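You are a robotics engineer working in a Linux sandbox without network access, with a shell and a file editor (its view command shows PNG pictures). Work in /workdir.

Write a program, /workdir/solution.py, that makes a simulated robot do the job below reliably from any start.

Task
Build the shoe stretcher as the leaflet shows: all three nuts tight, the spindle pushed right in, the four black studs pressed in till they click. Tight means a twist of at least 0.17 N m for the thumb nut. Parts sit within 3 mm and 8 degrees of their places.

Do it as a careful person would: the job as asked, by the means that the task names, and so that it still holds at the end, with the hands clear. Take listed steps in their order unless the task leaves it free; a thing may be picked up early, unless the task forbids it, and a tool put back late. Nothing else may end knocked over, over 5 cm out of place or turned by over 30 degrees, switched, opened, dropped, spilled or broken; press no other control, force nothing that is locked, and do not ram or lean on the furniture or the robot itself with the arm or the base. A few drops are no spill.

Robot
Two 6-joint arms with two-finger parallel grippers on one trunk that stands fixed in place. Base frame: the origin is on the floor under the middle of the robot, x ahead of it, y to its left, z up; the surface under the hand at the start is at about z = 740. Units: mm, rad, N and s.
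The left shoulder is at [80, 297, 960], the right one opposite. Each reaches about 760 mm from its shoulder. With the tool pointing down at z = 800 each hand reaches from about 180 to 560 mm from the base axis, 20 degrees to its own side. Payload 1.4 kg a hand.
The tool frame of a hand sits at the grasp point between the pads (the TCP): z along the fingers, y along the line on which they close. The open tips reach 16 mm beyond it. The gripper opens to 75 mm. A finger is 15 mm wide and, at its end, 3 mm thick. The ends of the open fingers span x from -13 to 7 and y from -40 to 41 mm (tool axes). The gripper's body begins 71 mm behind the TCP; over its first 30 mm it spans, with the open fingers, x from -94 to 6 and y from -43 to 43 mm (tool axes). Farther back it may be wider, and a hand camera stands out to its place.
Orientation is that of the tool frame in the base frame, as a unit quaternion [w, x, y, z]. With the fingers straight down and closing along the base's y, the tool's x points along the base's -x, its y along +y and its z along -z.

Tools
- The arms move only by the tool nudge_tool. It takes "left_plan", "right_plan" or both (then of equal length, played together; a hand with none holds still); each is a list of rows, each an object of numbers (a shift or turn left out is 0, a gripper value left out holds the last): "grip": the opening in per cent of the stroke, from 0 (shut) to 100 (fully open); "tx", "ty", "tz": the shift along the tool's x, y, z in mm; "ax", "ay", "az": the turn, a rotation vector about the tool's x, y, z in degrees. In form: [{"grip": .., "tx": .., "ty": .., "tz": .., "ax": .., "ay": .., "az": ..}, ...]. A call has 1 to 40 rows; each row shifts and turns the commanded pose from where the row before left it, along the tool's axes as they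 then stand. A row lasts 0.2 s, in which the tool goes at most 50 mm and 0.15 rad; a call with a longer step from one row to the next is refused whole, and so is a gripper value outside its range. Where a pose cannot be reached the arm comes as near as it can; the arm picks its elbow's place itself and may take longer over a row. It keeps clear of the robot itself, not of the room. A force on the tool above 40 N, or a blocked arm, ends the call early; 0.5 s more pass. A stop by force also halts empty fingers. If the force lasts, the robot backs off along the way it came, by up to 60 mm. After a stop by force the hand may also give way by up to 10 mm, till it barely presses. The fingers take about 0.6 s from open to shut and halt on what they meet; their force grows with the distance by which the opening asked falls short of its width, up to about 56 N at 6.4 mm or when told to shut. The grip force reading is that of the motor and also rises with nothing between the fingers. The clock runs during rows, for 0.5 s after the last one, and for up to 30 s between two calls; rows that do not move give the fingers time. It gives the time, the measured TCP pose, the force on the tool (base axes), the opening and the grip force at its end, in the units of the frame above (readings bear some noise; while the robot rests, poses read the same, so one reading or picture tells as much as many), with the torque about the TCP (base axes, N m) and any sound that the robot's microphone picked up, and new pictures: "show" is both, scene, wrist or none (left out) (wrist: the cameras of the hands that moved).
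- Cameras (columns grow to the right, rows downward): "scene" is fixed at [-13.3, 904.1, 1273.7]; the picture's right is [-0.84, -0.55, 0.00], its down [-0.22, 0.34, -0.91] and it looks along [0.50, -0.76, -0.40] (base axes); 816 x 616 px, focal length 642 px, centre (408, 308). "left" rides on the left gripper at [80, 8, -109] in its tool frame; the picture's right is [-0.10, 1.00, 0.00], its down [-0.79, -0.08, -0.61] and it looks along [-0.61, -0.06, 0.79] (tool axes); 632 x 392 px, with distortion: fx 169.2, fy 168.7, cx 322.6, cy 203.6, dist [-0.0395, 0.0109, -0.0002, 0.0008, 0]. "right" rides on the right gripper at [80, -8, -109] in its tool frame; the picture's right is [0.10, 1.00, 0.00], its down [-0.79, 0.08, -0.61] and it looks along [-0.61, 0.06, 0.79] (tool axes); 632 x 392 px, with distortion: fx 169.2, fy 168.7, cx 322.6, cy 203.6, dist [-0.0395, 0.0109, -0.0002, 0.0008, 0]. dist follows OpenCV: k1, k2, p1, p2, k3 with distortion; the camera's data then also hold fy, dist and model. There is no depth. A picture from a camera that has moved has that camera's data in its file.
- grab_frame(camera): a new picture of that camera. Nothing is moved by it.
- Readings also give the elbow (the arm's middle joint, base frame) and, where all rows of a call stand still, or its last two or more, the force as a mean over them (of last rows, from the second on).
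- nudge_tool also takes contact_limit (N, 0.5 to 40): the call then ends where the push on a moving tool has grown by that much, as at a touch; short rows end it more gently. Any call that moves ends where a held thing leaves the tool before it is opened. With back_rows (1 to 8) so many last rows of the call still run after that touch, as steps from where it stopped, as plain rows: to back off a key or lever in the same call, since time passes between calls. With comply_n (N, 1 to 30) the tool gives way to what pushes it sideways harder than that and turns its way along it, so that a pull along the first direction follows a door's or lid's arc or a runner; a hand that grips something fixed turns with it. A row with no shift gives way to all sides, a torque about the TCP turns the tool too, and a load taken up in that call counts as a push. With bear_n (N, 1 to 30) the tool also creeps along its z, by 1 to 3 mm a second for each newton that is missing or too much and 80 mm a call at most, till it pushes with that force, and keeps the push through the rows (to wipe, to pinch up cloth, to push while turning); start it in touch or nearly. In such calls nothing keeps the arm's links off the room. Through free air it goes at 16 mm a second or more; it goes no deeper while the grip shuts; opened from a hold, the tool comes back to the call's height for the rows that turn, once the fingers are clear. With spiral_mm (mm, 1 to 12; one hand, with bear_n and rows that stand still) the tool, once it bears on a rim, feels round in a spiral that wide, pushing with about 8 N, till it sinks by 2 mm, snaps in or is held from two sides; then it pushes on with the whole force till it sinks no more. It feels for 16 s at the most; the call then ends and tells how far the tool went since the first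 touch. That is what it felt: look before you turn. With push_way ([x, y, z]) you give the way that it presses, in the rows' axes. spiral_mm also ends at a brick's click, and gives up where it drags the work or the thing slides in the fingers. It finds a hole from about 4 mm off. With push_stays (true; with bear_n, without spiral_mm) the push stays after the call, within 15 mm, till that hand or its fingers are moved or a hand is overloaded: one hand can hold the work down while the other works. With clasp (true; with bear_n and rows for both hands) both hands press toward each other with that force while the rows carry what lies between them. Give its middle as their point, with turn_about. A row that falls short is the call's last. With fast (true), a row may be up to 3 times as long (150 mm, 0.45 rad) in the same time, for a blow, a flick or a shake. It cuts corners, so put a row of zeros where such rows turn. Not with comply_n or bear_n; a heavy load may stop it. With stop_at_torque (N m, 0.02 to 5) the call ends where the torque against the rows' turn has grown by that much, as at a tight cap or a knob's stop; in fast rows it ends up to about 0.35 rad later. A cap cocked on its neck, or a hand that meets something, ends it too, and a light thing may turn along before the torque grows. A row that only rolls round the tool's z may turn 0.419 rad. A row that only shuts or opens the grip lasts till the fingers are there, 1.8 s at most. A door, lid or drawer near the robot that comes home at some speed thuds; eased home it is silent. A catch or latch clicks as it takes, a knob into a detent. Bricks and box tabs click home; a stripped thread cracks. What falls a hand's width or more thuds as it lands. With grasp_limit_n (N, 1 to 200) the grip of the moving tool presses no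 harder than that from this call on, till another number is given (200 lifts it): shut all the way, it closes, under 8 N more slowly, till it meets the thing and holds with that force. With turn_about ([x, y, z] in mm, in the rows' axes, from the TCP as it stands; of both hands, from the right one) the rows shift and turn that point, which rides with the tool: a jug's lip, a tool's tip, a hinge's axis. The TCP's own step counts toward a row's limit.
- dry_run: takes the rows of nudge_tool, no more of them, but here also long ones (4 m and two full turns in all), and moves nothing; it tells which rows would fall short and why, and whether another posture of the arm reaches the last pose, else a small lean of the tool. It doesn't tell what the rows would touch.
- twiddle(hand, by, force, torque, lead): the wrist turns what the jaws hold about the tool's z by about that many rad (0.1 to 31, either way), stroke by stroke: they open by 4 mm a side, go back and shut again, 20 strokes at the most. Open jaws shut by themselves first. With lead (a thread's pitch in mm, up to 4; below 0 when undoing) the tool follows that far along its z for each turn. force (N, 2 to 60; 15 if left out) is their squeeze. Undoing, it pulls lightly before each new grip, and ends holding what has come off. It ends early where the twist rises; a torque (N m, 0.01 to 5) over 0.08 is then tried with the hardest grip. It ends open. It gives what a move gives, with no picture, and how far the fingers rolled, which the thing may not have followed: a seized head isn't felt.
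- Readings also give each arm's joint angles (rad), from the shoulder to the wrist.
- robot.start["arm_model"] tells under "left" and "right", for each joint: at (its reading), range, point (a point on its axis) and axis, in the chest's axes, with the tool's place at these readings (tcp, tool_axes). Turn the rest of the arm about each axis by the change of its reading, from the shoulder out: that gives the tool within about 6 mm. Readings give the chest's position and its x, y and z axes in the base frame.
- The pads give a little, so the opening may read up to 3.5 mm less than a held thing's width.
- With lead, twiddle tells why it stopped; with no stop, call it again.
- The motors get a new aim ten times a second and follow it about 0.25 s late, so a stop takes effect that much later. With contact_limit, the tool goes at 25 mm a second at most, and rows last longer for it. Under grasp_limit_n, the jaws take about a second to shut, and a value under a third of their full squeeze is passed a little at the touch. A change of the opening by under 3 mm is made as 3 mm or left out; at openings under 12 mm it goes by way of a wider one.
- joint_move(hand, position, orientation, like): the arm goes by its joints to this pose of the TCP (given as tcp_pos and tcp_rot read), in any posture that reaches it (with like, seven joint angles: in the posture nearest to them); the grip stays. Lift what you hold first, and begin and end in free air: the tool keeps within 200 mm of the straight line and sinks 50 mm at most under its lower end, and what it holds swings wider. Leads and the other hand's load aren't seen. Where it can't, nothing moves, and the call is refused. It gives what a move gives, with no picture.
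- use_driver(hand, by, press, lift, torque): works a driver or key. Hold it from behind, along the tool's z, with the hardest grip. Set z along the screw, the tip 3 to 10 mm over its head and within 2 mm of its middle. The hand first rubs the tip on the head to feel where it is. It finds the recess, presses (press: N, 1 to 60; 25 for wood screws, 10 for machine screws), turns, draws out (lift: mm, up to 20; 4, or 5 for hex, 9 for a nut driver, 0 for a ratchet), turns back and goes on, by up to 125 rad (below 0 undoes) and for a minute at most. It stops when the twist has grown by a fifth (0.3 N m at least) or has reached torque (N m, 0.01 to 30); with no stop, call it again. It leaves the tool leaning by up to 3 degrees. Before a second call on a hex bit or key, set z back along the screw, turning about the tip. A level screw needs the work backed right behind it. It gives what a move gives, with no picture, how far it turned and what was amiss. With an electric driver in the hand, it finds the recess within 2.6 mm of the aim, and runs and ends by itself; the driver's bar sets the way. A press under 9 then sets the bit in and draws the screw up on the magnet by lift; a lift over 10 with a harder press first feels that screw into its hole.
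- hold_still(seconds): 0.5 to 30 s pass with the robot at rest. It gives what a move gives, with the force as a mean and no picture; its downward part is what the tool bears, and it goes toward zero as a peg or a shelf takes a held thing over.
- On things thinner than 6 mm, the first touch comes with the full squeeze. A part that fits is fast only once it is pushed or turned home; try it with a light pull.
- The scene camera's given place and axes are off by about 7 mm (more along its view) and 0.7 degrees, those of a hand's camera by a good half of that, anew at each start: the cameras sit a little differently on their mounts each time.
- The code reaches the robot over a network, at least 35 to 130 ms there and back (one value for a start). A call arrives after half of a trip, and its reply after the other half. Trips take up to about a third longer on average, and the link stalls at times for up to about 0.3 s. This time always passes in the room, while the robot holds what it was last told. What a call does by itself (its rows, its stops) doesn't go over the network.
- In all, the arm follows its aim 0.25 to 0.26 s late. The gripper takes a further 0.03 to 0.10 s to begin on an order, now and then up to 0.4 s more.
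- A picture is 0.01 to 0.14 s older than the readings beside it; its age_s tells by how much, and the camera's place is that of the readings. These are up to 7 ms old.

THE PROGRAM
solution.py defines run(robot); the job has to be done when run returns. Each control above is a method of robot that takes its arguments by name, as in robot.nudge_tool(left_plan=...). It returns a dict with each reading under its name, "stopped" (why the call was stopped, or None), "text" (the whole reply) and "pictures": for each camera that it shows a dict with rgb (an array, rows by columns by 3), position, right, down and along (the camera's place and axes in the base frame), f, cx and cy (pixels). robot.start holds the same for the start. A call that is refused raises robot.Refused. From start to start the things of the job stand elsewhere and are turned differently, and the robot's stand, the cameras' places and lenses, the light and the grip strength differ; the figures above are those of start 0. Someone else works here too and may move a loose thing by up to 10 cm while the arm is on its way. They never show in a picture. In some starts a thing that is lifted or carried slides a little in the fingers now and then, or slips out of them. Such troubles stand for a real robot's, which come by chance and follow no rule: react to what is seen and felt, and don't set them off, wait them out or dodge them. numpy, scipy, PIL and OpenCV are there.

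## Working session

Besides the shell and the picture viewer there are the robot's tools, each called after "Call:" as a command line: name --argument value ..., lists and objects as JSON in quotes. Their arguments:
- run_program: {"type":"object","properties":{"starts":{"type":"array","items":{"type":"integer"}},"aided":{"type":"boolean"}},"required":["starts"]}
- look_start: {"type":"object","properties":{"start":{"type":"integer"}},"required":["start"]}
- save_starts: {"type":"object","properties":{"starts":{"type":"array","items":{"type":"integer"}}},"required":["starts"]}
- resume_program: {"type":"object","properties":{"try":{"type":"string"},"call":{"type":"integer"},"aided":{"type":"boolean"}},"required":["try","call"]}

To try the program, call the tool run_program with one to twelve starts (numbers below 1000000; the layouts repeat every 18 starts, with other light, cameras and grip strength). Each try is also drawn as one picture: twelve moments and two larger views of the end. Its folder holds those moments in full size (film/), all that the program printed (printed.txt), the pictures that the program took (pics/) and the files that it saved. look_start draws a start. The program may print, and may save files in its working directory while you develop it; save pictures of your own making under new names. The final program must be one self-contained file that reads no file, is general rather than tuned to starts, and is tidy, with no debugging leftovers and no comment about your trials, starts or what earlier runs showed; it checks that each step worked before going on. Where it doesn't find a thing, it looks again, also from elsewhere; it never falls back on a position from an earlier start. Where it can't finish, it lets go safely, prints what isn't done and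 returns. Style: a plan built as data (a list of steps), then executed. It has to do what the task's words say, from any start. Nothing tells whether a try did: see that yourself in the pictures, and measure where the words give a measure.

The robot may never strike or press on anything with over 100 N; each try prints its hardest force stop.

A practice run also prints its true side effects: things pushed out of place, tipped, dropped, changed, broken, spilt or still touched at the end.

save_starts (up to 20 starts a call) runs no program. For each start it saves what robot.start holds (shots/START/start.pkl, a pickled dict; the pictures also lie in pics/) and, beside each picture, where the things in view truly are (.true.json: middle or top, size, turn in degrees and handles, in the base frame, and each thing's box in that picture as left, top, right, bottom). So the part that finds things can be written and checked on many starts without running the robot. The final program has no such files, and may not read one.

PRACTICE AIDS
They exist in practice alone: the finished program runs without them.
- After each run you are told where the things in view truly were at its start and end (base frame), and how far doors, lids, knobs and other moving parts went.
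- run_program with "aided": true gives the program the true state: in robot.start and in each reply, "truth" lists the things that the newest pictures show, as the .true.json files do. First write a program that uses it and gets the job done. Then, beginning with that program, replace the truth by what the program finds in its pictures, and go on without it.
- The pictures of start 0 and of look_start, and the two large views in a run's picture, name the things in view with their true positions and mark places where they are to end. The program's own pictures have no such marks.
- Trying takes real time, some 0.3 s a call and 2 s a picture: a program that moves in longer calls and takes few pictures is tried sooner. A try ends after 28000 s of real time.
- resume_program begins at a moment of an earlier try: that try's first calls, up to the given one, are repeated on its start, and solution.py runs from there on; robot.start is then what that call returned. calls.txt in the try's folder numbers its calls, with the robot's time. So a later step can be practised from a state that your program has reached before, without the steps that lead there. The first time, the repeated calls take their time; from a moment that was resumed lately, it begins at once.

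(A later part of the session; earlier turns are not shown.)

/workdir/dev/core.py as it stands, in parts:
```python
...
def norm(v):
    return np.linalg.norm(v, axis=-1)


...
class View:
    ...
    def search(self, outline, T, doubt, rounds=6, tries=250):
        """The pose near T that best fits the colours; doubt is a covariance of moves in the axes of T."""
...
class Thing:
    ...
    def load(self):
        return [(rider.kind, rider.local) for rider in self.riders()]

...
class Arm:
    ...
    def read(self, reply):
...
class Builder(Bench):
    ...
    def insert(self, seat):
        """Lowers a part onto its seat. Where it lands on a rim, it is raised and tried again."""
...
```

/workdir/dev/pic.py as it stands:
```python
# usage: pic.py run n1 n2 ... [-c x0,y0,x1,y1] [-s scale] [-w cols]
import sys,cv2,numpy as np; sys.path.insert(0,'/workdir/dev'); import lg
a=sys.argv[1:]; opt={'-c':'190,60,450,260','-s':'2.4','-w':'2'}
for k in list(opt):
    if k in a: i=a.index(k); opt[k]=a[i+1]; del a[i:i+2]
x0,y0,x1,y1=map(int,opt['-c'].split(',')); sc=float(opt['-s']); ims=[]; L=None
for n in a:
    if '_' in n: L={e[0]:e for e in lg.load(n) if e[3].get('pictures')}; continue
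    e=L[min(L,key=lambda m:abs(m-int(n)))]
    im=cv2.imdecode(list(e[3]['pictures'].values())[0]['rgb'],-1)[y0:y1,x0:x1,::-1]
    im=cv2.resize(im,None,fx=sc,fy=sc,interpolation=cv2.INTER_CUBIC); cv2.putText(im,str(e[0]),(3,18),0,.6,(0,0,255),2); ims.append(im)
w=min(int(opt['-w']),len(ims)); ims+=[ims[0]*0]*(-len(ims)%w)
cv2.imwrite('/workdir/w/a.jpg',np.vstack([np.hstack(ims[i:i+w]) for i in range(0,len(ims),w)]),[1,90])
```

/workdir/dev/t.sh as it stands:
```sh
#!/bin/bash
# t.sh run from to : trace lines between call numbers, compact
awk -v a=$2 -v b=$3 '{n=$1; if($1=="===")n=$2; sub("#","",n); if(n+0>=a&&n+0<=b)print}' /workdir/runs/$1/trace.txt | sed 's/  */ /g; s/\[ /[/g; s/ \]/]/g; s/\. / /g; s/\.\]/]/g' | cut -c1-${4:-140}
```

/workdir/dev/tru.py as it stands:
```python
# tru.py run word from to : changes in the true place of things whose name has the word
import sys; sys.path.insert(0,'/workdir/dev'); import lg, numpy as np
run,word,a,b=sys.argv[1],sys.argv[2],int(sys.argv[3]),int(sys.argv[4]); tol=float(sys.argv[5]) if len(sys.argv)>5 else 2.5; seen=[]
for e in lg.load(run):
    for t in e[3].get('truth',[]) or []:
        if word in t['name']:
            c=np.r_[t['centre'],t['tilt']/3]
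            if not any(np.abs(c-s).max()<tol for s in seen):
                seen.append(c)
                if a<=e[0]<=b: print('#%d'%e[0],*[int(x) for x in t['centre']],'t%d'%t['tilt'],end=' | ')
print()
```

```bash
cd /workdir; export OMP_NUM_THREADS=1; dev/t.sh 022_start3 117 140 130; python dev/tru.py 022_start3 bearing 1 150; echo; dev/t.sh 022_start17 182 215 130; python dev/tru.py 022_start17 link 190 280 0.9; echo;  dev/t.sh 022_start0 240 280 130 | grep -v "look\|plan"; python dev/tru.py 022_start0 link 240 280 0.9
```

```text
#117 tapped wedge True
=== #117 t182 cpu35 fit the bearing 0
#117 plan bearing [602 103 740] y37 left [599 107 764] z[0.3 -0.4 -0.9] yaw-53 skew0 w22 o46
#121 look l bearing:T0.85
#121 observe ['bearing', 'nut'] False nut0.69 beari0.89 nut0.59 nut0.00
#123 look l bearing:T0.83
#125 grasped bearing F[-2 1 0] Mz-0.02 w21.8 lag[-0.5 -1.3 -0.2] off [1.7 -0.2 0.7]
#127 look l bearing:T0.80 (dz1 tilt2/2)
#127 set_down bearing [480 0 740] y120
#130 look l bearing:T0.86 (dz0 tilt1/1)
#134 look l bearing:T0.92
#134 plan bearing [478 -0 740] y120 right [478 -0 777] z[0 0 -1] yaw-60 skew0 w20 o44
#137 look r bearing:T0.80
#139 look r bearing:T0.81
#126 603 104 763 t2 | #129 483 3 763 t1 | #131 485 1 755 t0 | #142 483 -1 766 t1 | #144 486 1 771 t1 | #145 367 -67 807 t1 | #147 366 -68 796 t1 | #149 368 -64 790 t6 | #150 369 -67 782 t1 | 

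#182 look l frame:T0.74
#182 choose heel True 0.81 moved [-0.3 -0.2 -0.4 -0.2 0.6 0.2]
#182 left heel True [-0.1 0.4 0.2] frame [390 22 740] y-81
=== #182 t295 cpu40 fit the link plate 0
#182 plan link [509 156 758] y11 left [509 156 771] z[0 0 -1] yaw-79 skew0 w24 o48
#185 look l board:T0.59 link:T0.84
#187 look l link:T0.80
#189 grasped link F[-2 -0 1] Mz0.05 w22.8 lag[0.2 1.4 -2.8] off [-0.6 -0.1 -1]
#191 look l link:T0.59 (dz-0 tilt1/1)
#194 look l frame:T0.75 link:T0.69 (dz0 tilt1/0)
#195 F[-1 -0 -0] Mz-0.01 w22.8 lag[-1.6 -0.3 -2.3] off [0.1 1.5 24.3] yaw9
#196 look l frame:T0.75 link:T0.71 (dz-1 tilt0/1)
#197 F[4 -2 4] Mz-0.01 w22.8 lag[-3 -0.2 -8.9] off [0.9 1.5 15.8] yaw9
#198 F[0 1 0] Mz0.00 w22.8 lag[-0.4 0.7 -2.6] off [0.6 -1.4 9.4] yaw9
#200 left link False [0 0 0] frame [390 21 740] y-81
#203 look l frame:T0.73
#204 tip [2.1 0.9 3.6] F[-0 -1 5] Mz0.00 w0.0 lag[-1 3.1 -12.9]
#205 tapped link False
#205 SETBACK the link did not go right down
=== #205 t325 cpu43 fit the link plate 1
#210 look l frame:T0.71
#211 tip [1.7 0.7 3.5] F[0 0 4] Mz0.02 w0.0 lag[-1.3 2.8 -12.7]
#212 tapped link False
#212 plan link [394 -5 778] y99 right [394 -5 791] z[-0 -0 -1] yaw99 skew0 w64 o75
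#215 look r link:F0.50
#215 observe ['link'] False link0.48
#215 LOST link [394 -5 778] y99
#190 509 162 773 t1 | #193 398 2 805 t0 | #195 400 -1 802 t1 | #197 401 -2 793 t1 | #198 398 -2 787 t0 | #199 398 -2 780 t0 | #204 398 -2 780 t5 | 

#243 F[-2 0 0] Mz0.05 w63.1 lag[2 -1.5 0.3] off [-1.4 -2 21.8] yaw-90
#245 F[-0 1 0] Mz0.04 w63.1 lag[0.4 -0.6 -2.3] off [0.6 1 11.4] yaw-90
#247 left link False [-0 0 -0] frame [368 119 740] y-90
#251 tip [1.5 0.6 2.8] F[-2 1 6] Mz-0.03 w0.0 lag[-1.1 2.2 -11.6]
#252 tapped link False
#252 SETBACK the link did not go right down
=== #252 t378 cpu56 fit the link plate 1
#258 tip [0.6 0.9 3] F[0 -0 6] Mz-0.02 w0.0 lag[-1.1 0.7 -11.9]
#259 tapped link False
#261 observe ['link'] False link0.66
#265 grasped link F[-1 -0 0] Mz-0.01 w63.2 lag[1.1 1.6 -1.8] off [-1.3 -1.2 -0.3]
#266 F[-1 0 -2] Mz0.03 w63.2 lag[1.8 -0 4.4] off [-1.8 0.4 18.5] yaw-90
#271 F[0 -0 -1] Mz0.00 w63.2 lag[-0.6 0.4 -3.3] off [0.5 0.6 25.3] yaw-90
#273 F[3 -2 -1] Mz-0.06 w63.2 lag[-0.2 0.7 -0.4] off [0.4 -0.4 7.1] yaw-90
#275 left link False [0 -0 0] frame [368 119 740] y-90
#279 tip [1.2 -0.3 0] F[-1 -1 6] Mz-0.05 w0.0 lag[0.3 1.1 -9.1]
#280 tapped link True
=== #280 t411 cpu60 tighten the right nut 0
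#240 586 277 773 t2 | #241 364 94 809 t1 | #243 363 92 801 t0 | #245 365 90 790 t1 | #246 365 90 780 t0 | #266 364 91 796 t1 | #268 364 91 797 t1 | #269 365 90 812 t1 | #271 365 89 803 t1 | #273 364 90 785 t1 | #274 365 90 777 t0 | 
```

```bash
cd /workdir; export OMP_NUM_THREADS=1; dev/t.sh 022_start5 436 502 130 | sed 's/Mz[-0-9.]* //; s/ yaw[-0-9]*$//' | head -64; python dev/tru.py 022_start5 spindle 440 475 0.9; python dev/tru.py 022_start5 heel 400 475 0.9
```

```text
=== #436 t778 cpu84 push the spindle in 0
#436 plan spindle [581 207 764] y-89 left [579 222 772] z[0.3 0 -1] yaw91 skew0 w8 o32
#439 look l board:T0.77 spindle:T0.64
#441 look l spindle:T0.61
#443 grasped spindle F[-1 -0 -1] w7.2 lag[-0.2 2.1 -2.8] off [0.4 -0.1 -1.3]
#444 F[-1 -0 -1] w7.2 lag[4.6 1.5 9.4] off [-195.6 82.6 15.4]
#445 look l spindle:T0.62 (dz1 tilt-0/8)
#448 F[-7 0 2] w7.2 lag[0.3 -1.2 -0.4] off [-196 -0.9 0.4]
#449 look l frame:N0.61 spindle:T0.70 (dz0 tilt-0/6)
#452 look r frame:T0.59
#453 F[2 1 1] w7.2 lag[-5.7 -7.7 -0.5] off [-180.1 2 -0.1]
#454 look r frame:T0.60
#455 F[1 2 -0] w7.2 lag[-4.3 -7.5 1.5] off [-179.5 1 0.4]
#456 look r frame:T0.62
#457 F[4 1 0] w7.2 lag[-5.2 -7.3 -1.3] off [-179.8 2 -1.5]
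#458 look r frame:T0.63
#459 F[3 1 -0] w7.2 lag[-4 -6.7 0.7] off [-178.7 3.3 -1.1]
#460 look r frame:T0.63
#461 F[2 1 0] w7.2 lag[-6.3 -6.3 0.6] off [-179.1 1.1 -1]
#462 look r frame:T0.63
#463 F[5 2 -2] w7.2 lag[-1.4 -8.4 3.6] off [-179.3 -2 0.5]
#464 look r frame:T0.63
#465 F[3 2 2] w7.2 lag[-5.9 -6.7 -2.9] off [-179.4 2.9 -1.8]
#466 look r frame:T0.64
#467 F[5 1 -1] w7.2 lag[-2.3 -7.8 2.4] off [-179 1.7 -0.2]
#468 look r frame:T0.66
#469 F[5 3 -1] w7.2 lag[-4.7 -6.9 -1.5] off [-179.1 -0.8 -1.4]
#470 look r frame:T0.63
#471 F[-5 -0 0] w7.2 lag[0.1 -2.2 -0.3] off [-198 -3.6 -2.3]
#472 look r frame:T0.65
#472 SETBACK the spindle did not go into the heel block
=== #472 t828 cpu99 push the spindle in 1
#473 F[1 0 -2] w7.2 lag[1.2 -3.5 6.8] off [-198.7 -5.1 25.8]
#479 F[-0 0 -1] w7.2 lag[-0.8 -2 -0.2] off [-197.2 -0.2 0]
#480 look l frame:N0.65 spindle:T0.64 (dz1 tilt-1/7)
#482 look r frame:T0.62
#483 F[3 2 1] w7.2 lag[-3.6 -7.5 1.3] off [-179.1 0.1 -1.7]
#484 look r frame:T0.63
#485 F[2 2 -0] w7.2 lag[-1.1 -8.5 3.6] off [-179.2 -2.2 -1.7]
#486 look r frame:T0.64
#487 F[2 2 2] w7.2 lag[-4.1 -7.5 -0.6] off [-179.4 0.8 -2]
#488 look r frame:T0.64
#489 F[5 2 0] w7.2 lag[-3.1 -7.4 1.1] off [-178.9 2.2 -1.4]
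#490 look r frame:T0.65
#491 F[6 2 -2] w7.2 lag[-3.2 -7.2 0.9] off [-178.7 -2 -1.2]
#492 look r frame:T0.65
#493 F[1 2 -1] w7.2 lag[0.6 -8.7 4.2] off [-178.7 -4 -0.1]
#494 look r frame:T0.65
#495 F[3 3 2] w7.2 lag[-4.6 -6.4 -2.5] off [-178.6 1.7 -2.1]
#496 look r frame:T0.65
#497 F[-3 2 -0] w7.2 lag[-1.1 -7.5 4] off [-178.3 0.5 -1.7]
#498 look r frame:T0.66
#499 F[2 1 0] w7.2 lag[-4.9 -6.5 -0.6] off [-178.8 -0.6 -2.2]
#500 look r frame:T0.65
#501 F[-2 -0 -1] w7.2 lag[-1.9 0.3 -0.6] off [-196.5 -0.9 -2.1]
#502 look r frame:T0.66
#502 SETBACK the spindle did not go into the heel block
=== #502 t872 cpu110 push the spindle in 2
#444 581 205 773 t8 | #444 540 195 753 t0 | #445 582 205 773 t8 | #446 582 206 775 t8 | #447 502 237 775 t6 | #448 504 237 759 t6 | #453 501 224 758 t6 | #455 500 224 758 t6 | #457 501 223 756 t7 | #459 502 222 756 t7 | #461 500 222 756 t7 | #463 496 223 757 t7 | #465 501 221 756 t7 | #467 500 221 757 t7 | #469 497 222 756 t7 | #471 502 237 755 t7 | #473 501 239 782 t8 | 
#400 449 94 761 t0 | #402 449 95 761 t0 | #403 448 95 761 t0 | #404 449 96 761 t0 | #409 450 96 761 t0 | #425 449 96 762 t0 | #430 448 96 761 t0 | #431 447 96 761 t0 | #459 447 95 761 t0 | #463 447 94 761 t0 | 
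```

```bash
cd /workdir; export OMP_NUM_THREADS=1; cat > w/q.py <<'E'
import sys,os,re; sys.path.insert(0,'/workdir/dev'); import lg, numpy as np
for run in ['022_start0','022_start3','022_start4','022_start5','022_start14']:
    tr=open(f'runs/{run}/trace.txt').read().split('\n'); L={e[0]:e for e in lg.load(run)}
    for i,l in enumerate(tr):
        m=re.match(r'#(\d+)\s+look (\w) frame:(\S+) spindle:(\S+) \((.*)\)',l)
        if m and any('-19' in x for x in tr[i-1:i]):
            n=int(m[1]); T={t['name']:t for t in L[n][3]['truth']}; s=T.get('spindle'); f=T.get('stretcher frame'); h=T.get('heel block')
            nxt=[re.search(r'off \[(.*?)\]',x)[1].split() for x in tr[i+1:i+7] if 'off [' in x][:2]
            a=np.radians(s['yaw']); tip=np.array(s['centre'][:2])+120*np.array([np.cos(a),np.sin(a)]); b=np.radians(h['yaw']); d=tip-h['centre'][:2]
            print(run[4:],n,m[2],m[3],m[4],m[5],'| zc',s['centre'][2],s['foot_top_z'],'yaw',s['yaw'],h['yaw'],'tip y %.1f'%(d@[-np.sin(b),np.cos(b)]),tr[i-1].split()[-1],nxt)
E
python w/q.py; python dev/pic.py 022_start5 449 452 022_start4 498 501 -c 100,0,540,300 -s 1.4
```

```text
start0 532 l N0.64 T0.68 dz1 tilt-0/22 | zc 759.0 [740.0, 779.0] yaw -91.0 -90.0 tip y 2.9 yaw-90 [['-171.3', '-1.9', '-1.5'], ['-90.9', '-2.6', '-0.6']]
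start3 463 l N0.71 T0.62 dz0 tilt-0/9 | zc 760.0 [744.0, 776.0] yaw -98.0 -98.0 tip y 1.0 yaw-98 [['-171.6', '1.1', '-0.5'], ['-89.', '0.2', '-0.1']]
start4 498 l N0.62 T0.66 dz2 tilt0/6 | zc 758.0 [743.0, 774.0] yaw -96.0 -104.0 tip y -9.6 yaw-94 [['-180.4', '-4.9', '0.7'], ['-181.', '-3.2', '1.8']]
start4 528 l N0.74 T0.65 dz1 tilt0/7 | zc 759.0 [742.0, 775.0] yaw -104.0 -104.0 tip y -1.4 yaw-103 [['-171.3', '-0.6', '-0.2'], ['-89.', '0.2', '0.1']]
start5 449 l N0.61 T0.70 dz0 tilt-0/6 | zc 759.0 [744.0, 774.0] yaw -112.0 -111.0 tip y 0.6 yaw69 [['-180.1', '2.', '-0.1'], ['-179.5', '1.', '0.4']]
start5 480 l N0.65 T0.64 dz1 tilt-1/7 | zc 758.0 [738.0, 777.0] yaw -112.0 -111.0 tip y 0.4 yaw69 [['-179.1', '0.1', '-1.7'], ['-179.2', '-2.2', '-1.7']]
start5 526 l N0.00 T0.69 dz1 tilt-1/24 | zc 759.0 [740.0, 778.0] yaw -112.0 -112.0 tip y 0.2 yaw69 [['-181.2', '1.3', '-0.6'], ['-181.', '0.', '-0.3']]
start5 556 l N0.65 T0.63 dz1 tilt-1/24 | zc 759.0 [737.0, 780.0] yaw -112.0 -112.0 tip y 1.3 yaw68 [['-181.', '1.1', '-2.'], ['-180.7', '-0.9', '-1.4']]
start5 612 l N0.00 T0.60 dz1 tilt0/8 | zc 761.0 [746.0, 776.0] yaw -111.0 -112.0 tip y -0.1 yaw-111 [['-179.4', '0.4', '1.5'], ['-178.3', '-0.3', '2.1']]
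start14 506 l N0.63 T0.57 dz0 tilt-0/6 | zc 759.0 [744.0, 773.0] yaw -97.0 -95.0 tip y 3.7 yaw84 [['-180.2', '-1.8', '-3.'], ['-172.9', '-1.5', '0.3']]
```

View /workdir/w/a.jpg

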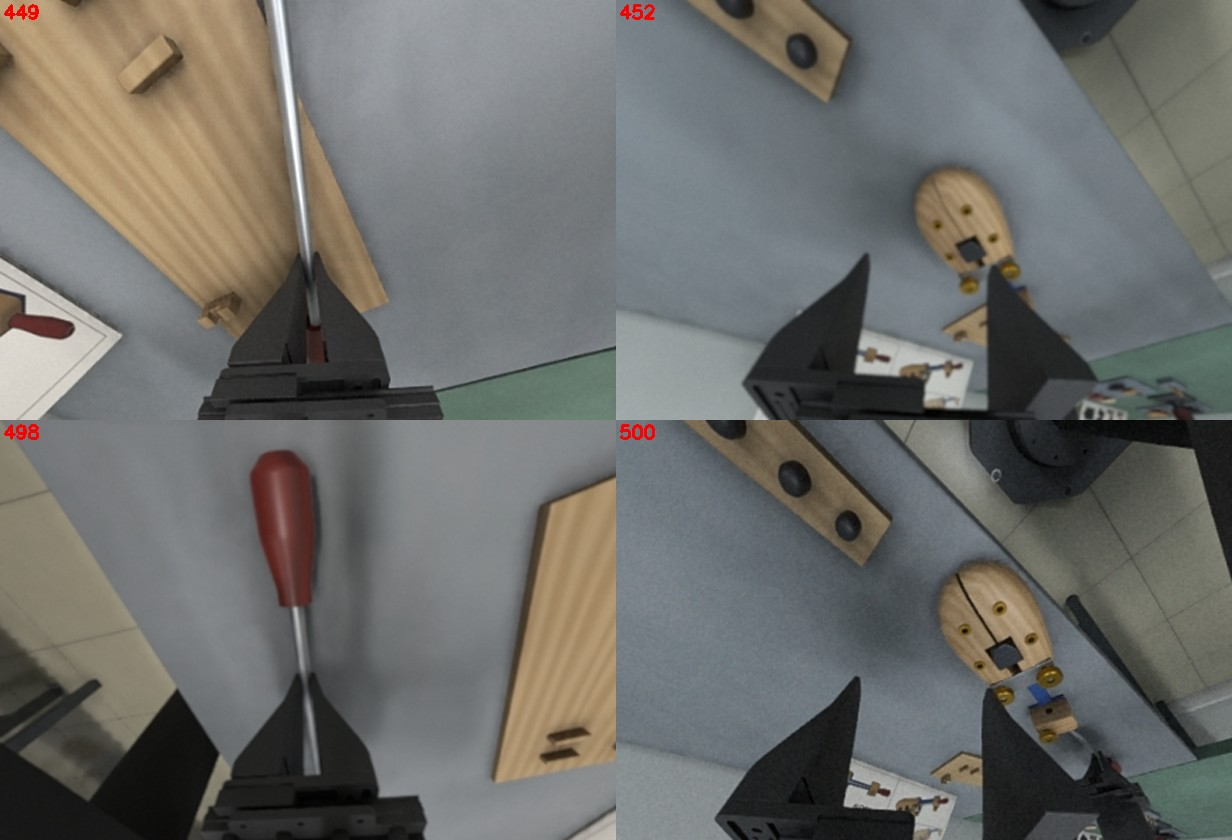

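```bash
cd /workdir; export OMP_NUM_THREADS=1; dev/t.sh 022_start5 612 640 130 | grep off | sed 's/Mz[-0-9.]* //; s/ yaw[-0-9]*$//' ; for r in 021_start1 021_start2 021_start6 021_start17 022_start4 022_start14; do echo $r $(grep -E "w7\.[0-9].*off \[-1[678]" runs/$r/trace.txt | sed 's/.*off//; s/yaw.*//; s/  */ /g' | head -12 | tr -d '\n'); done; python dev/pic.py 004_start2 1 2>/dev/null; ls runs/004_start2 | head
```

```text
#615 F[2 3 -0] w7.0 lag[-3.5 -8 -1.8] off [-179.4 0.4 1.5]
#617 F[1 0 0] w7.2 lag[-2.5 -6.9 -0.2] off [-178.3 -0.3 2.1]
#619 F[0 2 -1] w7.0 lag[-5.5 -6.5 -3.6] off [-179.1 2.7 0.9]
#621 F[2 1 -0] w7.2 lag[-2.5 -8 -2] off [-179.3 1.6 1.8]
#623 F[5 1 -2] w7.2 lag[-2.3 -7.4 -0.6] off [-178.8 -2.9 0.3]
#625 F[-2 2 -1] w7.2 lag[-0.7 -3.1 1] off [-174.1 -0.7 3.2]
#627 F[2 0 0] w7.2 lag[-0.8 -3.9 1.8] off [-91.9 -0.7 2.3]
#639 grasped spindle F[-0 -0 1] w24.4 lag[-0.5 0.7 -2.8] off [0.1 0.7 -1]
021_start1
021_start2 [-170.6 -0.7 -0.6]
021_start6
021_start17
022_start4 [-180.4 -4.9 0.7] [-181. -3.2 1.8] [-180.8 -2.3 -1.5] [-180.8 0.1 0.5] [-180.7 -5. -0.3] [-181. -3.4 4.1] [-180.9 -2. -3.2] [-179.2 -0.9 1.4] [-181.1 -4.9 -2.5] [-171.3 -0.6 -0.2]
022_start14 [-180.2 -1.8 -3. ] [-172.9 -1.5 0.3]
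calls.txt
film
film.png
log.pkl
pics
printed.txt
solution.py
```

```bash
cd /workdir; export OMP_NUM_THREADS=1; dev/t.sh 022_start1010 122 150 230 | head -24; echo; dev/t.sh 022_start1014 44 84 150 | grep -v "look"; dev/t.sh 022_start1014 132 165 150 | head -30
```

```text
#123 nudge_tool right hand out of reach, approached as far as the arm can: row 5 (row 5: the arm would meet the robot's body; short by 22.0 mm and 0.0 rad)
#125 nudge_tool right hand out of reach, approached as far as the arm can: row 5 (row 5: the arm would meet the robot's body; short by 24.0 mm and 0.0 rad)
#125 SETBACK the right hand did not get to its goal
#129 nudge_tool right hand out of reach, approached as far as the arm can: row 6 (row 6: the arm would meet the robot's body; short by 22.0 mm and 0.0 rad)
#131 nudge_tool right hand out of reach, approached as far as the arm can: row 5 (row 5: the arm would meet the robot's body; short by 23.0 mm and 0.0 rad)
#133 nudge_tool right hand out of reach, approached as far as the arm can: row 5 (row 5: the arm would meet the robot's body; short by 25.0 mm and 0.0 rad)
#133 SETBACK the right hand did not get to its goal
=== #133 t193 drop nut
#135 nudge_tool right hand out of reach, approached as far as the arm can: row 5 (row 5: the arm would meet the robot's body; short by 25.0 mm and 0.0 rad)
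#137 nudge_tool right hand out of reach, approached as far as the arm can: row 5 (row 5: the arm would meet the robot's body; short by 24.0 mm and 0.0 rad)
#139 nudge_tool right hand out of reach, approached as far as the arm can: row 5 (row 5: the arm would meet the robot's body; short by 24.0 mm and 0.0 rad)
#139 SETBACK the right hand did not get to its goal
#143 nudge_tool right hand out of reach, approached as far as the arm can: row 6 (row 6: the arm would meet the robot's body; short by 25.0 mm and 0.0 rad)
#145 nudge_tool right hand out of reach, approached as far as the arm can: row 5 (row 5: the arm would meet the robot's body; short by 21.0 mm and 0.0 rad)
#147 nudge_tool right hand out of reach, approached as far as the arm can: row 5 (row 5: the arm would meet the robot's body; short by 22.0 mm and 0.0 rad)
#147 SETBACK the right hand did not get to its goal

#48 nudge_tool right hand out of reach, approached as far as the arm can: row 1 (row 1: joint 4 at its end (1 is at the shoulder); short by 18.0 mm an
#48 LOST stud [350 70 753] y87
#51 REFUSED joint_move it found no way there; nothing moved
#54 observe ['stud', 'wedge'] False wedge0.00 stud0.00
#54 FOUND stud [318 118 748] y9 up[1 0 -0] [([315.0, 107.0, 748.0], 90), ([240.0, -192.0, 758.0], 0), ([237.0, -228.0, 758.0], 0), ([235.0, -264.0, 75
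#54 plan stud [318 118 748] y9 up[1 0 -0] left [332 118 758] z[-0 -0 -1] yaw-2 skew0 w16 o40
#60 grasped stud F[0 -0 0] Mz0.00 w14.4 lag[-0.6 0.5 -1.4] off [-0.1 -0.3 0.1]
#62 set_down stud [360 -20 748] y90 up[1 0 0]
#69 LOST stud [364 -16 748] y90 up[1 0 0]
#71 observe ['stud', 'wedge'] False wedge0.00 stud0.00
#71 plan stud [371 -61 748] y-33 up[1 0 0] left [353 -49 754] z[0.6 -0.4 -0.6] yaw-33 skew0 w16 o40
#74 observe ['stud', 'wedge'] True wedge0.00 stud0.98
#78 grasped stud F[-1 -0 1] Mz0.01 w14.4 lag[-0.9 1.3 -3.9] off [-2.8 -1 -0.9]
#80 RECOVERED stud
=== #84 t151 drop left toe
#84 plan left toe [583 -193 740] y-66 right [560 -140 779] z[-0 0 -1] yaw114 skew0 w22 o46
#132 look r left toe:T0.88
=== #132 t234 drop nut
#132 plan nut [271 -67 740] y-11 left [271 -67 761] z[0 -0 -1] yaw-101 skew0 w23 o47
#135 look l nut:T0.74
#137 look l nut:T0.74
#139 grasped nut F[1 -1 2] Mz0.01 w21.6 lag[4 -0.1 0.2] off [-0.1 -1.9 1.6]
#141 look l nut:T0.77 (dz-1 tilt1/1)
#144 LOST nut [465 211 788] y-11 up[0 0.2 1]
#148 observe ['bearing', 'nut'] False nut0.83 nut0.00 nut0.00
#148 observe ['bearing'] True 
#151 observe ['bearing', 'nut'] False nut0.00 nut0.00 nut0.41
#151 observe ['bearing'] True 
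#153 observe ['bearing', 'nut'] False nut0.00 nut0.00 nut0.89
#153 observe ['bearing'] True 
#155 observe ['bearing', 'nut'] False nut0.91 nut0.00 nut0.00
#155 observe ['bearing'] True 
#159 observe ['bearing', 'nut'] False nut0.94 nut0.90 nut0.00
#159 observe ['bearing'] True 
#162 observe ['bearing', 'nut'] False nut0.76 nut0.00 nut0.78
#162 observe ['bearing'] True 
```

```bash
cd /workdir; export OMP_NUM_THREADS=1; dev/t.sh 022_start1010 84 122 200 | grep -v "observe" | head -14; cat > w/q.py <<'E'
import sys,os; sys.path.insert(0,'/workdir/dev'); import lg, numpy as np
from core import *
np.set_printoptions(precision=2,suppress=True)
for e in lg.load('022_start1010'):
    r=e[3]
    if 117<=e[0]<=125 and 't' in r: print(e[0],e[1],r['right_tcp_pos'],r['right_joint angles'],r['left_tcp_pos'],len(e[2].get('right_plan',[])))
E
python w/q.py; grep -h "robot's body" runs/*/trace.txt | wc -l;  grep -c "robot's body" runs/*/trace.txt | grep -v ":0"; dev/t.sh 022_start1014 165 199 100 | grep "True" | tr -d '\n' | cut -c1-200; ls runs/022_start1014/v | tr '\n' ' '
```

```text
#85 nudge_tool right hand out of reach, approached as far as the arm can: row 6 (row 6: the arm would meet the robot's body; short by 23.0 mm and 0.0 rad)
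#87 nudge_tool right hand out of reach, approached as far as the arm can: row 5 (row 5: the arm would meet the robot's body; short by 22.0 mm and 0.0 rad)
#89 nudge_tool right hand out of reach, approached as far as the arm can: row 5 (row 5: the arm would meet the robot's body; short by 23.0 mm and 0.0 rad)
#89 SETBACK the right hand did not get to its goal
=== #89 t139 drop link
#91 nudge_tool right hand out of reach, approached as far as the arm can: row 5 (row 5: the arm would meet the robot's body; short by 25.0 mm and 0.0 rad)
#93 nudge_tool right hand out of reach, approached as far as the arm can: row 5 (row 5: the arm would meet the robot's body; short by 25.0 mm and 0.0 rad)
#95 nudge_tool right hand out of reach, approached as far as the arm can: row 5 (row 5: the arm would meet the robot's body; short by 24.0 mm and 0.0 rad)
#95 SETBACK the right hand did not get to its goal
#99 nudge_tool right hand out of reach, approached as far as the arm can: row 6 (row 6: the arm would meet the robot's body; short by 24.0 mm and 0.0 rad)
#101 nudge_tool right hand out of reach, approached as far as the arm can: row 5 (row 5: the arm would meet the robot's body; short by 24.0 mm and 0.0 rad)
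#103 nudge_tool right hand out of reach, approached as far as the arm can: row 5 (row 5: the arm would meet the robot's body; short by 22.0 mm and 0.0 rad)
#103 SETBACK the right hand did not get to its goal
#107 nudge_tool right hand out of reach, approached as far as the arm can: row 6 (row 6: the arm would meet the robot's body; short by 24.0 mm and 0.0 rad)
117 nudge_tool [187.3, -235.6, 949.2] [0.457, -0.607, 0.0, 2.356, 1.124, 1.578, 0.059] [227.3, 496.7, 949.4] 5
118 nudge_tool [187.2, -235.6, 949.2] [0.457, -0.607, 0.0, 2.356, 1.124, 1.578, 0.059] [227.2, 496.7, 949.4] 1
119 nudge_tool [188.0, -236.9, 996.8] [0.45, -0.572, 0.0, 2.15, 1.299, 1.578, 0.051] [227.3, 496.7, 949.4] 4
120 joint_move [187.5, -236.0, 998.6] [0.456, -0.572, 0.0, 2.143, 1.306, 1.578, 0.056] [227.3, 496.7, 949.4] 0
121 nudge_tool [187.0, -236.7, 949.5] [0.454, -0.604, 0.0, 2.353, 1.129, 1.578, 0.052] [227.2, 496.7, 949.4] 6
122 joint_move [187.1, -236.9, 949.6] [0.452, -0.604, 0.0, 2.353, 1.129, 1.578, 0.052] [227.2, 496.7, 949.4] 0
123 nudge_tool [187.7, -236.9, 949.7] [0.45, -0.604, 0.0, 2.353, 1.127, 1.578, 0.051] [227.1, 496.7, 949.6] 5
124 joint_move [188.0, -237.1, 949.6] [0.449, -0.604, 0.0, 2.353, 1.126, 1.578, 0.051] [227.1, 496.7, 949.6] 0
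125 nudge_tool [187.1, -236.9, 950.4] [0.454, -0.609, 0.0, 2.351, 1.131, 1.578, 0.054] [227.1, 496.7, 949.6] 5
42
runs/022_start1010/trace.txt:42
#166 observe ['bearing'] True #169 observe ['bearing'] True #171 observe ['bearing'] True #173 observe ['bearing'] True #175 observe ['bearing'] True #178 observe ['bearing'] True #180 observe ['beari
0054.jpg 0069.jpg 0071.jpg 0074.jpg 0088.jpg 0101.jpg 0104.jpg 0117.jpg 0119.jpg 0148.jpg 0151.jpg 0153.jpg 0155.jpg 0159.jpg 0162.jpg 0166.jpg 0169.jpg 0171.jpg 0173.jpg 0175.jpg 0178.jpg 0180.jpg 0183.jpg 0187.jpg 0189.jpg 0192.jpg 0195.jpg 0197.jpg 0199.jpg 0202.jpg 0206.jpg 0209.jpg 0213.jpg 0216.jpg 0218.jpg 0220.jpg 0222.jpg 0225.jpg 0227.jpg 0230.jpg 0234.jpg 0236.jpg 0239.jpg 0242.jpg 0244.jpg 0246.jpg 0252.jpg 0255.jpg 0258.jpg 0262.jpg 0265.jpg 0267.jpg 0269.jpg 0271.jpg 0274.jpg 0276.jpg 0280.jpg 0283.jpg 0285.jpg 0288.jpg 0291.jpg 0293.jpg 0295.jpg 
```

```bash
cd /workdir; export OMP_NUM_THREADS=1; cat > w/q.py <<'E'
import sys,os; sys.path.insert(0,'/workdir/dev'); import lg, numpy as np
for e in lg.load('022_start1014'):
    r=e[3]
    if (e[0]==0 or 46<=e[0]<=54 or 79<=e[0]<=82) and 't' in r: print(e[0],e[1],r['left_tcp_pos'],r['left_tcp_rot'],r['left_gripper_width'],r['right_tcp_pos'],[t['centre'] for t in r['truth'] if 'bearing' in t['name']])
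E
python w/q.py; python - <<'E'
import cv2,numpy as np
ims=[cv2.imread('/workdir/runs/022_start1014/v/%04d.jpg'%n)[60:520,330:950] for n in (148,155,159,162)]
cv2.imwrite('/workdir/w/a.jpg',np.vstack([np.hstack(ims[:2]),np.hstack(ims[2:])]))
E
```

```text
0 start [368.2, 208.3, 959.4] [-0.003, -0.001, 1.0, -0.001] 75.2 [315.2, -102.9, 959.1] [[318.0, 16.0, 755.0]]
46 joint_move [229.9, 490.4, 951.5] [-0.019, -0.329, 0.944, 0.008] 74.8 [248.3, -163.7, 791.4] [[318.0, 16.0, 755.0]]
47 nudge_tool [229.9, 490.4, 951.5] [-0.019, -0.329, 0.944, 0.008] 74.8 [348.2, 52.6, 783.6] [[318.0, 16.0, 755.0]]
48 nudge_tool [229.9, 490.4, 951.5] [-0.019, -0.329, 0.944, 0.008] 74.8 [349.9, 55.0, 780.1] [[318.0, 16.0, 755.0]]
49 nudge_tool [229.9, 490.4, 951.5] [-0.019, -0.329, 0.944, 0.008] 74.8 [351.8, 57.6, 787.6] [[318.0, 16.0, 755.0]]
50 nudge_tool [229.9, 490.4, 951.5] [-0.019, -0.329, 0.944, 0.008] 74.8 [352.9, 58.8, 811.1] [[346.0, -16.0, 755.0]]
52 nudge_tool [229.8, 490.3, 951.5] [-0.019, -0.329, 0.944, 0.008] 74.8 [211.6, -495.2, 945.2] [[361.0, -32.0, 755.0]]
53 nudge_tool [336.5, 63.8, 873.6] [0.113, 0.338, 0.933, -0.037] 74.8 [211.4, -495.1, 945.3] [[361.0, -32.0, 755.0]]
79 nudge_tool [334.2, -62.3, 774.2] [0.397, 0.264, 0.87, -0.127] 14.4 [210.8, -495.2, 945.2] [[362.0, -32.0, 755.0]]
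81 joint_move [334.2, -62.4, 774.1] [0.397, 0.264, 0.87, -0.127] 14.4 [210.8, -495.2, 945.2] [[362.0, -32.0, 755.0]]
82 nudge_tool [305.0, 410.1, 771.2] [-0.355, 0.014, 0.935, 0.017] 14.4 [210.6, -495.2, 945.2] [[419.0, 53.0, 755.0]]
```

View /workdir/w/a.jpg

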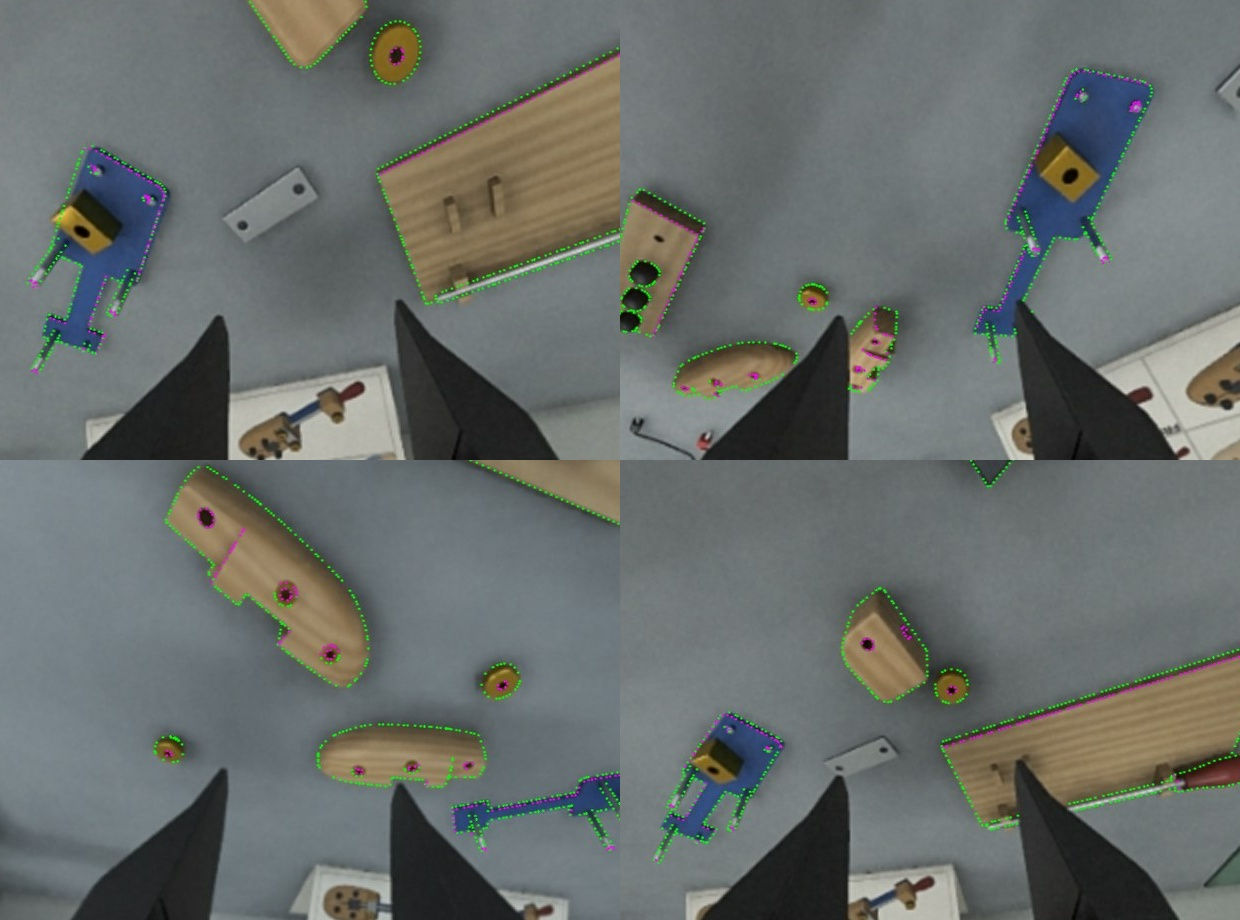

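```bash
cd /workdir; export OMP_NUM_THREADS=1; cat > dev/slips.py <<'E'
import sys,os,re; sys.path.insert(0,'/workdir/dev'); import lg, numpy as np
for run in sorted(os.listdir('/workdir/runs')):
    if run<sys.argv[1] or not os.path.exists(f'/workdir/runs/{run}/log.pk'): continue
    tr=open(f'/workdir/runs/{run}/trace.txt').read().split('\n')
    S=[i for i,l in enumerate(tr) if 'slipped out' in l]
    if not S: continue
    L={e[0]:e for e in lg.load(run)}
    for i in S:
        n=int(tr[i].split()[0][1:]); kind=tr[i].split('the ')[1].split(' slipped')[0]
        g=[l for l in tr[:i] if 'grasped' in l][-1].split()[0]; e=L[n]; h='left' if 'left_plan' in e[2] or e[2].get('hand')=='left' else 'right'
        later=[t for m in range(n,n+8) if m in L for t in L[m][3].get('truth',[]) if kind in t['name'] and np.linalg.norm(np.array(t['centre'])[:2]-e[3][h+'_tcp_pos'][:2])<170]
        print(run,kind,'grasp',g,'slip',n,e[1],len(e[2].get(h+'_plan',[])),e[3][h+'_tcp_pos'],[(t['centre'],t['tilt']) for t in later[-1:]], 'left the tool' in e[3]['text'])
E
python dev/slips.py 018; ls runs | grep -c "^0[12][0-9]"; dev/t.sh 022_start1014 84 132 140 | grep -v observe | head -30
```

```text
020_start6 bearing grasp #222 slip 228 nudge_tool 19 [401.4, 296.0, 798.8] [([408.0, 279.0, 765.0], 3)] True
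021_start17 left toe grasp #81 slip 85 nudge_tool 38 [444.9, -68.3, 834.2] [([439.0, -155.0, 758.0], 128)] True
022_start0 left toe grasp #76 slip 80 nudge_tool 8 [447.9, 80.9, 820.7] [([475.0, 14.0, 758.0], 0)] True
022_start1014 left toe grasp #92 slip 96 nudge_tool 14 [525.3, -126.3, 825.7] [([541.0, -212.0, 758.0], 0)] True
022_start1014 left toe grasp #108 slip 112 nudge_tool 40 [410.2, -279.8, 798.0] [([363.0, -271.0, 758.0], 0)] True
39
=== #84 t151 drop left toe
#84 plan left toe [583 -193 740] y-66 right [560 -140 779] z[-0 0 -1] yaw114 skew0 w22 o46
#88 look r left toe:T0.88
#90 look r left toe:T0.86
#92 grasped left toe F[2 0 0] Mz0.01 w21.2 lag[-1.8 -2 -3.2] off [0.1 -0.8 -1.9]
#94 look r left toe:T0.85 (dz0 tilt9/9)
#96 nudge_tool stopped in row 4 (right hand): the held thing left the tool; the commanded pose is now the measured one
#96 LOST left toe [552 -165 780] y-71
#96 SETBACK the left toe slipped out
#99 REFUSED joint_move it found no way there; nothing moved
#101 FOUND left toe [562 -194 740] y-68 [([541.0, -212.0, 758.0], 0)]
#101 plan left toe [562 -194 740] y-68 right [541 -140 778] z[0 -0 -1] yaw112 skew0 w22 o46
#104 look r left toe:T0.87
#106 look r left toe:T0.87
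#108 grasped left toe F[-2 -2 2] Mz0.03 w22.0 lag[-2.9 -0.4 -1.8] off [-0.7 -1.7 -0.5]
#110 look r left toe:T0.88 (dz-1 tilt5/6)
#110 RECOVERED left toe
#110 set_down left toe [350 -280 740] y60
#112 nudge_tool stopped in row 23 (right hand): the held thing left the tool; the commanded pose is now the measured one
#112 LOST left toe [372 -270 760] y-173
#112 SETBACK the left toe slipped out
#117 FOUND left toe [385 -258 740] y-179 [([363.0, -271.0, 758.0], 0)]
#117 plan left toe [385 -258 740] y-179 right [446 -256 778] z[-0.2 -0 -1] yaw1 skew0 w22 o46
#119 look r left toe:T0.91
#121 look r left toe:T0.88
#123 grasped left toe F[2 -1 1] Mz0.04 w21.6 lag[-1.4 1.8 -3.3] off [-0.4 -0.4 -1.8]
#125 look r left toe:T0.89 (dz-0 tilt5/6)
#125 RECOVERED left toe
#125 set_down left toe [350 -280 740] y60
#128 look r left toe:T0.87 (dz0 tilt1/2)
```

```bash
cd /workdir; export OMP_NUM_THREADS=1; cat > w/q.py <<'E'
import sys,os,re
for run in sorted(os.listdir('/workdir/runs')):
    if run<'020' or not os.path.exists(f'/workdir/runs/{run}/trace.txt'): continue
    tr=open(f'/workdir/runs/{run}/trace.txt').read().split('\n'); out=[]
    for i,l in enumerate(tr):
        if 'grasped' in l and 'toe' in l:
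            p=[x for x in tr[:i] if ' plan ' in x][-1]; rest=[]
            for x in tr[i+1:]:
                if ' plan ' in x or '===' in x: break
                rest.append(x)
            t=re.findall(r'tilt\d+/(\d+)',' '.join(rest)); z=re.search(r'(left|right) \[ *\S+ +\S+ +(\d+)',p)[2]
            out.append(l.split()[2][0]+':'+p.split()[-2]+'>'+re.search(r' w([\d.]+)',l)[1]+' z'+z+' t'+','.join(t[:1]+t[-1:])+(' SLIP' if 'slipped' in ' '.join(rest) else ''))
    print(run[2:],' | '.join(out))
E
python w/q.py
```

```text
0_start1 r:w22>22.3 z778 t | l:w22>22.1 z778 t
0_start17 r:w22>21.4 z779 t | l:w41>39.4 z767 t | l:w22>22.1 z779 t
0_start2 r:w22>22.3 z779 t | l:w22>22.3 z778 t
0_start6 r:w22>21.9 z779 t | r:w22>22.3 z779 t | l:w22>22.8 z778 t
1_start1 r:w22>21.8 z778 t5,2 | l:w22>22.1 z779 t3,1
1_start17 r:w22>21.8 z779 t4,1 | l:w41>39.4 z767 t1,1 | l:w22>21.8 z779 t4,4 SLIP
1_start2 r:w22>22.0 z779 t3,1 | l:w22>21.8 z778 t4,1
1_start6 r:w22>22.4 z778 t3,1 | l:w41>39.6 z767 t1,1 | l:w22>22.3 z778 t2,0
2_start0 r:w22>22.4 z774 t1,0 | l:w41>39.8 z766 t1,1 | l:w22>21.2 z778 t11,11 SLIP | l:w22>21.9 z778 t4,2
2_start1009 r:w22>22.3 z779 t2,2 | r:w22>21.8 z779 t4,2
2_start1010 
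2_start1014 l:w22>21.2 z779 t9,9 SLIP | l:w22>22.0 z778 t6,6 SLIP | l:w22>21.6 z778 t6,2
2_start14 r:w22>22.3 z778 t1,1 | l:w22>23.0 z773 t2,1 | l:w22>22.3 z779 t1,1
2_start17 r:w22>22.1 z778 t2,0 | l:w41>39.4 z767 t1,2 | l:w22>22.4 z779 t1,1
2_start3 r:w22>22.2 z778 t2,1 | l:w22>21.8 z778 t3,1
2_start4 r:w22>22.6 z779 t1,1 | l:w41>39.4 z766 t2,0 | l:w22>21.4 z778 t3,1
2_start5 r:w22>21.4 z778 t3,3 | l:w22>22.1 z778 t1,1
2_start9 r:w22>21.8 z779 t3,1 | l:w41>39.4 z766 t2,1 | l:w22>22.1 z779 t1,0
```

```bash
cd /workdir; export OMP_NUM_THREADS=1; dev/t.sh 022_start4 90 199 150 | grep -v "look\|observe" | sed 's/Mz[-0-9.]* //; s/ yaw[-0-9]*$//; s/w[0-9.]* lag/lag/' | head -60; for s in 0 3 5 9 14 17; do echo "$s: $(awk '/===.*(wedge|bearing|heel b)/{printf "\n %s:", $7} /===.*link/{exit} /F\[.*off.*yaw/{s=$0; sub(/.*off \[/,"",s); sub(/\].*/,"",s); n=split(s,a," "); printf " %.0f",a[3]} /set_down/{printf " S"}' runs/022_start$s/trace.txt | tail -3 | tr -d '\n')"; done
```

```text
#90 choose left toe True 0.88 moved [0.2 0.1 -0.3 -0.5 -0.3 0.2]
#90 left left toe True [-0.4 0 0.2] frame [319 4 740] y-90
=== #90 t153 cpu26 fit the wedge 0
#90 plan wedge [420 77 740] y18 left [415 76 784] z[0 0 -1] yaw18 skew0 w24 o48
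#99 grasped wedge F[0 -0 1] lag[-1 1.3 -2.3] off [0.3 -0.6 -0.5]
#105 F[0 -1 -1] lag[-0.5 0.3 -1.3] off [0.1 0.3 43.2]
#107 F[3 -4 5] lag[1.2 -0.6 -2.7] off [2 -5.1 35.2]
#108 F[-1 1 2] lag[2.1 1.4 -6.5] off [-1 -0.2 34.8]
#110 F[1 -2 4] lag[0.3 -2.4 -5.5] off [0.1 2.1 37]
#111 F[-1 1 1] lag[-4.3 1.8 -8.1] off [-0.6 1.8 35.3]
#113 F[3 -5 5] lag[0.7 -0.7 -3.5] off [1.7 -4.4 35.2]
#114 F[-4 5 2] lag[3 2.6 -6.9] off [0 -1.1 34.6]
#116 F[1 -2 5] lag[0.9 -2.9 -5.8] off [-0.4 1.3 37.1]
#117 F[-1 4 1] lag[-3.1 2.3 -8] off [-0.3 0.5 35]
#119 F[-3 4 2] lag[-0.4 -1.1 -3.7] off [1.8 -3.3 35.1]
#120 F[-1 1 2] lag[2.2 2.4 -7.2] off [0.2 -0.6 34.7]
#122 F[-1 3 -0] lag[1.4 0.1 2.4] off [-0.1 -2.3 39.8]
#125 F[2 -3 5] lag[0.3 -1.8 -5.5] off [0.8 1.9 37]
#126 F[-1 1 1] lag[-3.4 3.8 -7.6] off [1.4 1 34.5]
#128 F[0 1 4] lag[1.4 -0.6 -3.9] off [2 -5.5 34.9]
#129 F[-3 4 2] lag[3 3 -7.6] off [0.6 -1.2 34.6]
#131 F[0 -1 0] lag[0.3 -0.2 -5.4] off [2.7 2 36.5]
#132 F[-1 1 2] lag[-3.2 4 -7.7] off [1.5 0.8 34.4]
#134 F[-0 1 4] lag[0.9 -0 -4.1] off [2.5 -4.6 34.9]
#135 F[-0 1 1] lag[3.1 3.1 -7.6] off [0.9 -1.5 34.5]
#137 F[1 -2 6] lag[0.6 -1.7 -3.8] off [0.8 1.7 34.8]
#138 F[2 -4 2] lag[-3.4 3.4 -8.2] off [1.1 0.9 34.9]
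#140 F[2 -3 4] lag[0.6 0.1 -3.9] off [2.8 -4.6 35.1]
#141 F[-1 1 3] lag[3.2 2.6 -7.5] off [0.6 -1.6 34.6]
#143 F[-4 6 -1] lag[1.9 1.2 2.8] off [0.9 -2.8 39.4]
#146 F[1 -1 3] lag[0.6 -1.1 -4.9] off [1.3 1.8 36.2]
#147 F[1 1 2] lag[-3.6 3.1 -8.5] off [0.5 1.2 35.4]
#149 F[2 -1 4] lag[1 -0.3 -4] off [2.3 -4.8 35.8]
#150 F[-4 6 2] lag[0.8 1.7 -6.9] off [-0.7 1 34.8]
#152 F[2 -2 4] lag[2 -2.1 -6.1] off [0.3 0.3 37.4]
#153 F[-3 3 2] lag[-3.2 2.2 -8.5] off [-0.7 0.7 35.4]
#155 F[2 -3 4] lag[0.6 0.8 -3.7] off [3.7 -4.3 35.4]
#156 F[-1 2 2] lag[1.6 2.5 -7.1] off [0.3 0.1 34.9]
#158 F[1 -2 5] lag[1.6 -1.6 -5.4] off [1.1 0.5 36.8]
#159 F[-1 2 2] lag[-2.5 3.4 -8.3] off [0.7 0.1 35.3]
#161 F[-2 1 3] lag[0.7 -0.4 -3.7] off [2.3 -4.3 35.4]
#162 F[-5 4 2] lag[2.7 2.6 -7.3] off [0.3 -1 35]
#164 F[-0 1 0] lag[1.2 1.3 -0.9] off [1.2 -2.1 43.2]
#167 F[1 -2 5] lag[1.1 -1.9 -5.5] off [0.6 1.2 37]
#168 F[-4 6 2] lag[-4 2 -8] off [-0.5 1.3 35.1]
#170 F[1 -2 4] lag[0.9 -0.5 -3.6] off [2.1 -4.7 35.2]
#171 F[0 -2 5] lag[1.6 2.8 -7.4] off [0.5 0.2 35]
#173 F[2 -4 5] lag[-0.4 -2.1 -5.5] off [0.5 2.9 36.9]
#174 F[-1 2 2] lag[-3.8 2.4 -8.5] off [-0.1 1.4 35.5]
#176 F[-2 3 2] lag[0.4 -0.9 -3.5] off [2 -4.3 35.6]
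#177 F[2 -4 2] lag[1.9 3.4 -7] off [1.2 -0.1 35]
#179 F[0 -1 5] lag[1.2 -1.7 -5.4] off [1 1.2 36.7]
#180 F[-2 4 1] lag[-3.4 2.7 -8.1] off [0.1 0.8 35]
#182 F[2 -4 4] lag[0.4 0.4 -4.1] off [2.9 -4.4 35.6]
#183 F[4 -5 3] lag[1.5 3.5 -7.5] off [1.1 0.1 35]
#185 F[-3 6 -1] lag[-0.6 0.5 1.5] off [0.2 -0.1 40.8]
#188 F[1 -2 4] lag[-0 -1 -4.3] off [1.6 2.2 35.6]
#189 F[-1 1 -1] lag[-2 2.3 -0.3] off [-0.4 -1 27.3]
#191 F[-0 1 0] lag[-0.7 0.9 -1.4] off [0.7 0.4 11.9]
#192 F[-0 1 1] lag[-0.7 1.1 -1.8] off [0.8 0.5 10.1]
0:  wedge: S 43 36 28 12 10 bearing: S 37 32 30 30 30 32 30 30 30 31 30 32 30 24 14 heel: 53 39 33 33 33 26 11 -0
3:  wedge: 43 36 25 10 bearing: S 36 30 22 14 heel: S 54 39 23 8 -0
5:  wedge: S 44 36 35 36 35 36 35 33 27 10 10 bearing: S 37 28 20 12 heel: 54 39 23 7 0
9:  wedge: 44 36 28 12 9 bearing: 37 32 30 30 23 13 heel: 53 39 33 26 11 -0
14:  wedge: S 43 36 26 11 9 bearing: 38 30 30 31 30 30 29 31 30 30 30 32 31 29 30 30 31 29 30 21 12 heel: 48 45 43 38 33 28 19 18 27 15 5 4 4 2 0
17:  bearing: bearing: 39 30 30 24 22 12 heel: 54 40 27 10 -0
```

```bash
cd /workdir; grep -l "spiral" runs/*/solution.py | head; grep -h -i "spiral\|felt\|sank" runs/01[0-7]*/printed.txt | cut -c1-260 | head -12; grep -l "bear_n" runs/*/solution.py | tr '\n' ' '; cat src/build.py; cat dev/ed.py
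```

```text
runs/008_start2/solution.py
runs/008_start2/solution.py runs/009_start2/solution.py runs/010_start2/solution.py runs/011_start2/solution.py runs/012_start2/solution.py runs/013_start2/solution.py runs/014_start2/solution.py runs/015_start2/solution.py runs/016_start2/solution.py runs/017_start2/solution.py import sys,glob
parts=''.join(open(f).read() for f in sorted(glob.glob('/workdir/src/p[0-9]*.py')))
open('/workdir/dev/core.py','w').write(parts)
if len(sys.argv)>1:
    extra=''.join('\n\n'+open(f'/workdir/src/{a}.py').read() for a in sys.argv[1:] if a!='final')
    open('/workdir/solution.py','w').write(parts+extra)
def sub(p,*pairs):
    p='/workdir/src/'+p; s=open(p).read()
    for a,b in pairs:
        if isinstance(a,tuple):
            i=s.index(a[0]); j=s.index(a[1],i) if a[1] else len(s); s=s[:i]+b+s[j:]
        else:
            assert s.count(a)==1,(p,a,s.count(a)); s=s.replace(a,b)
    open(p,'w').write(s)
```

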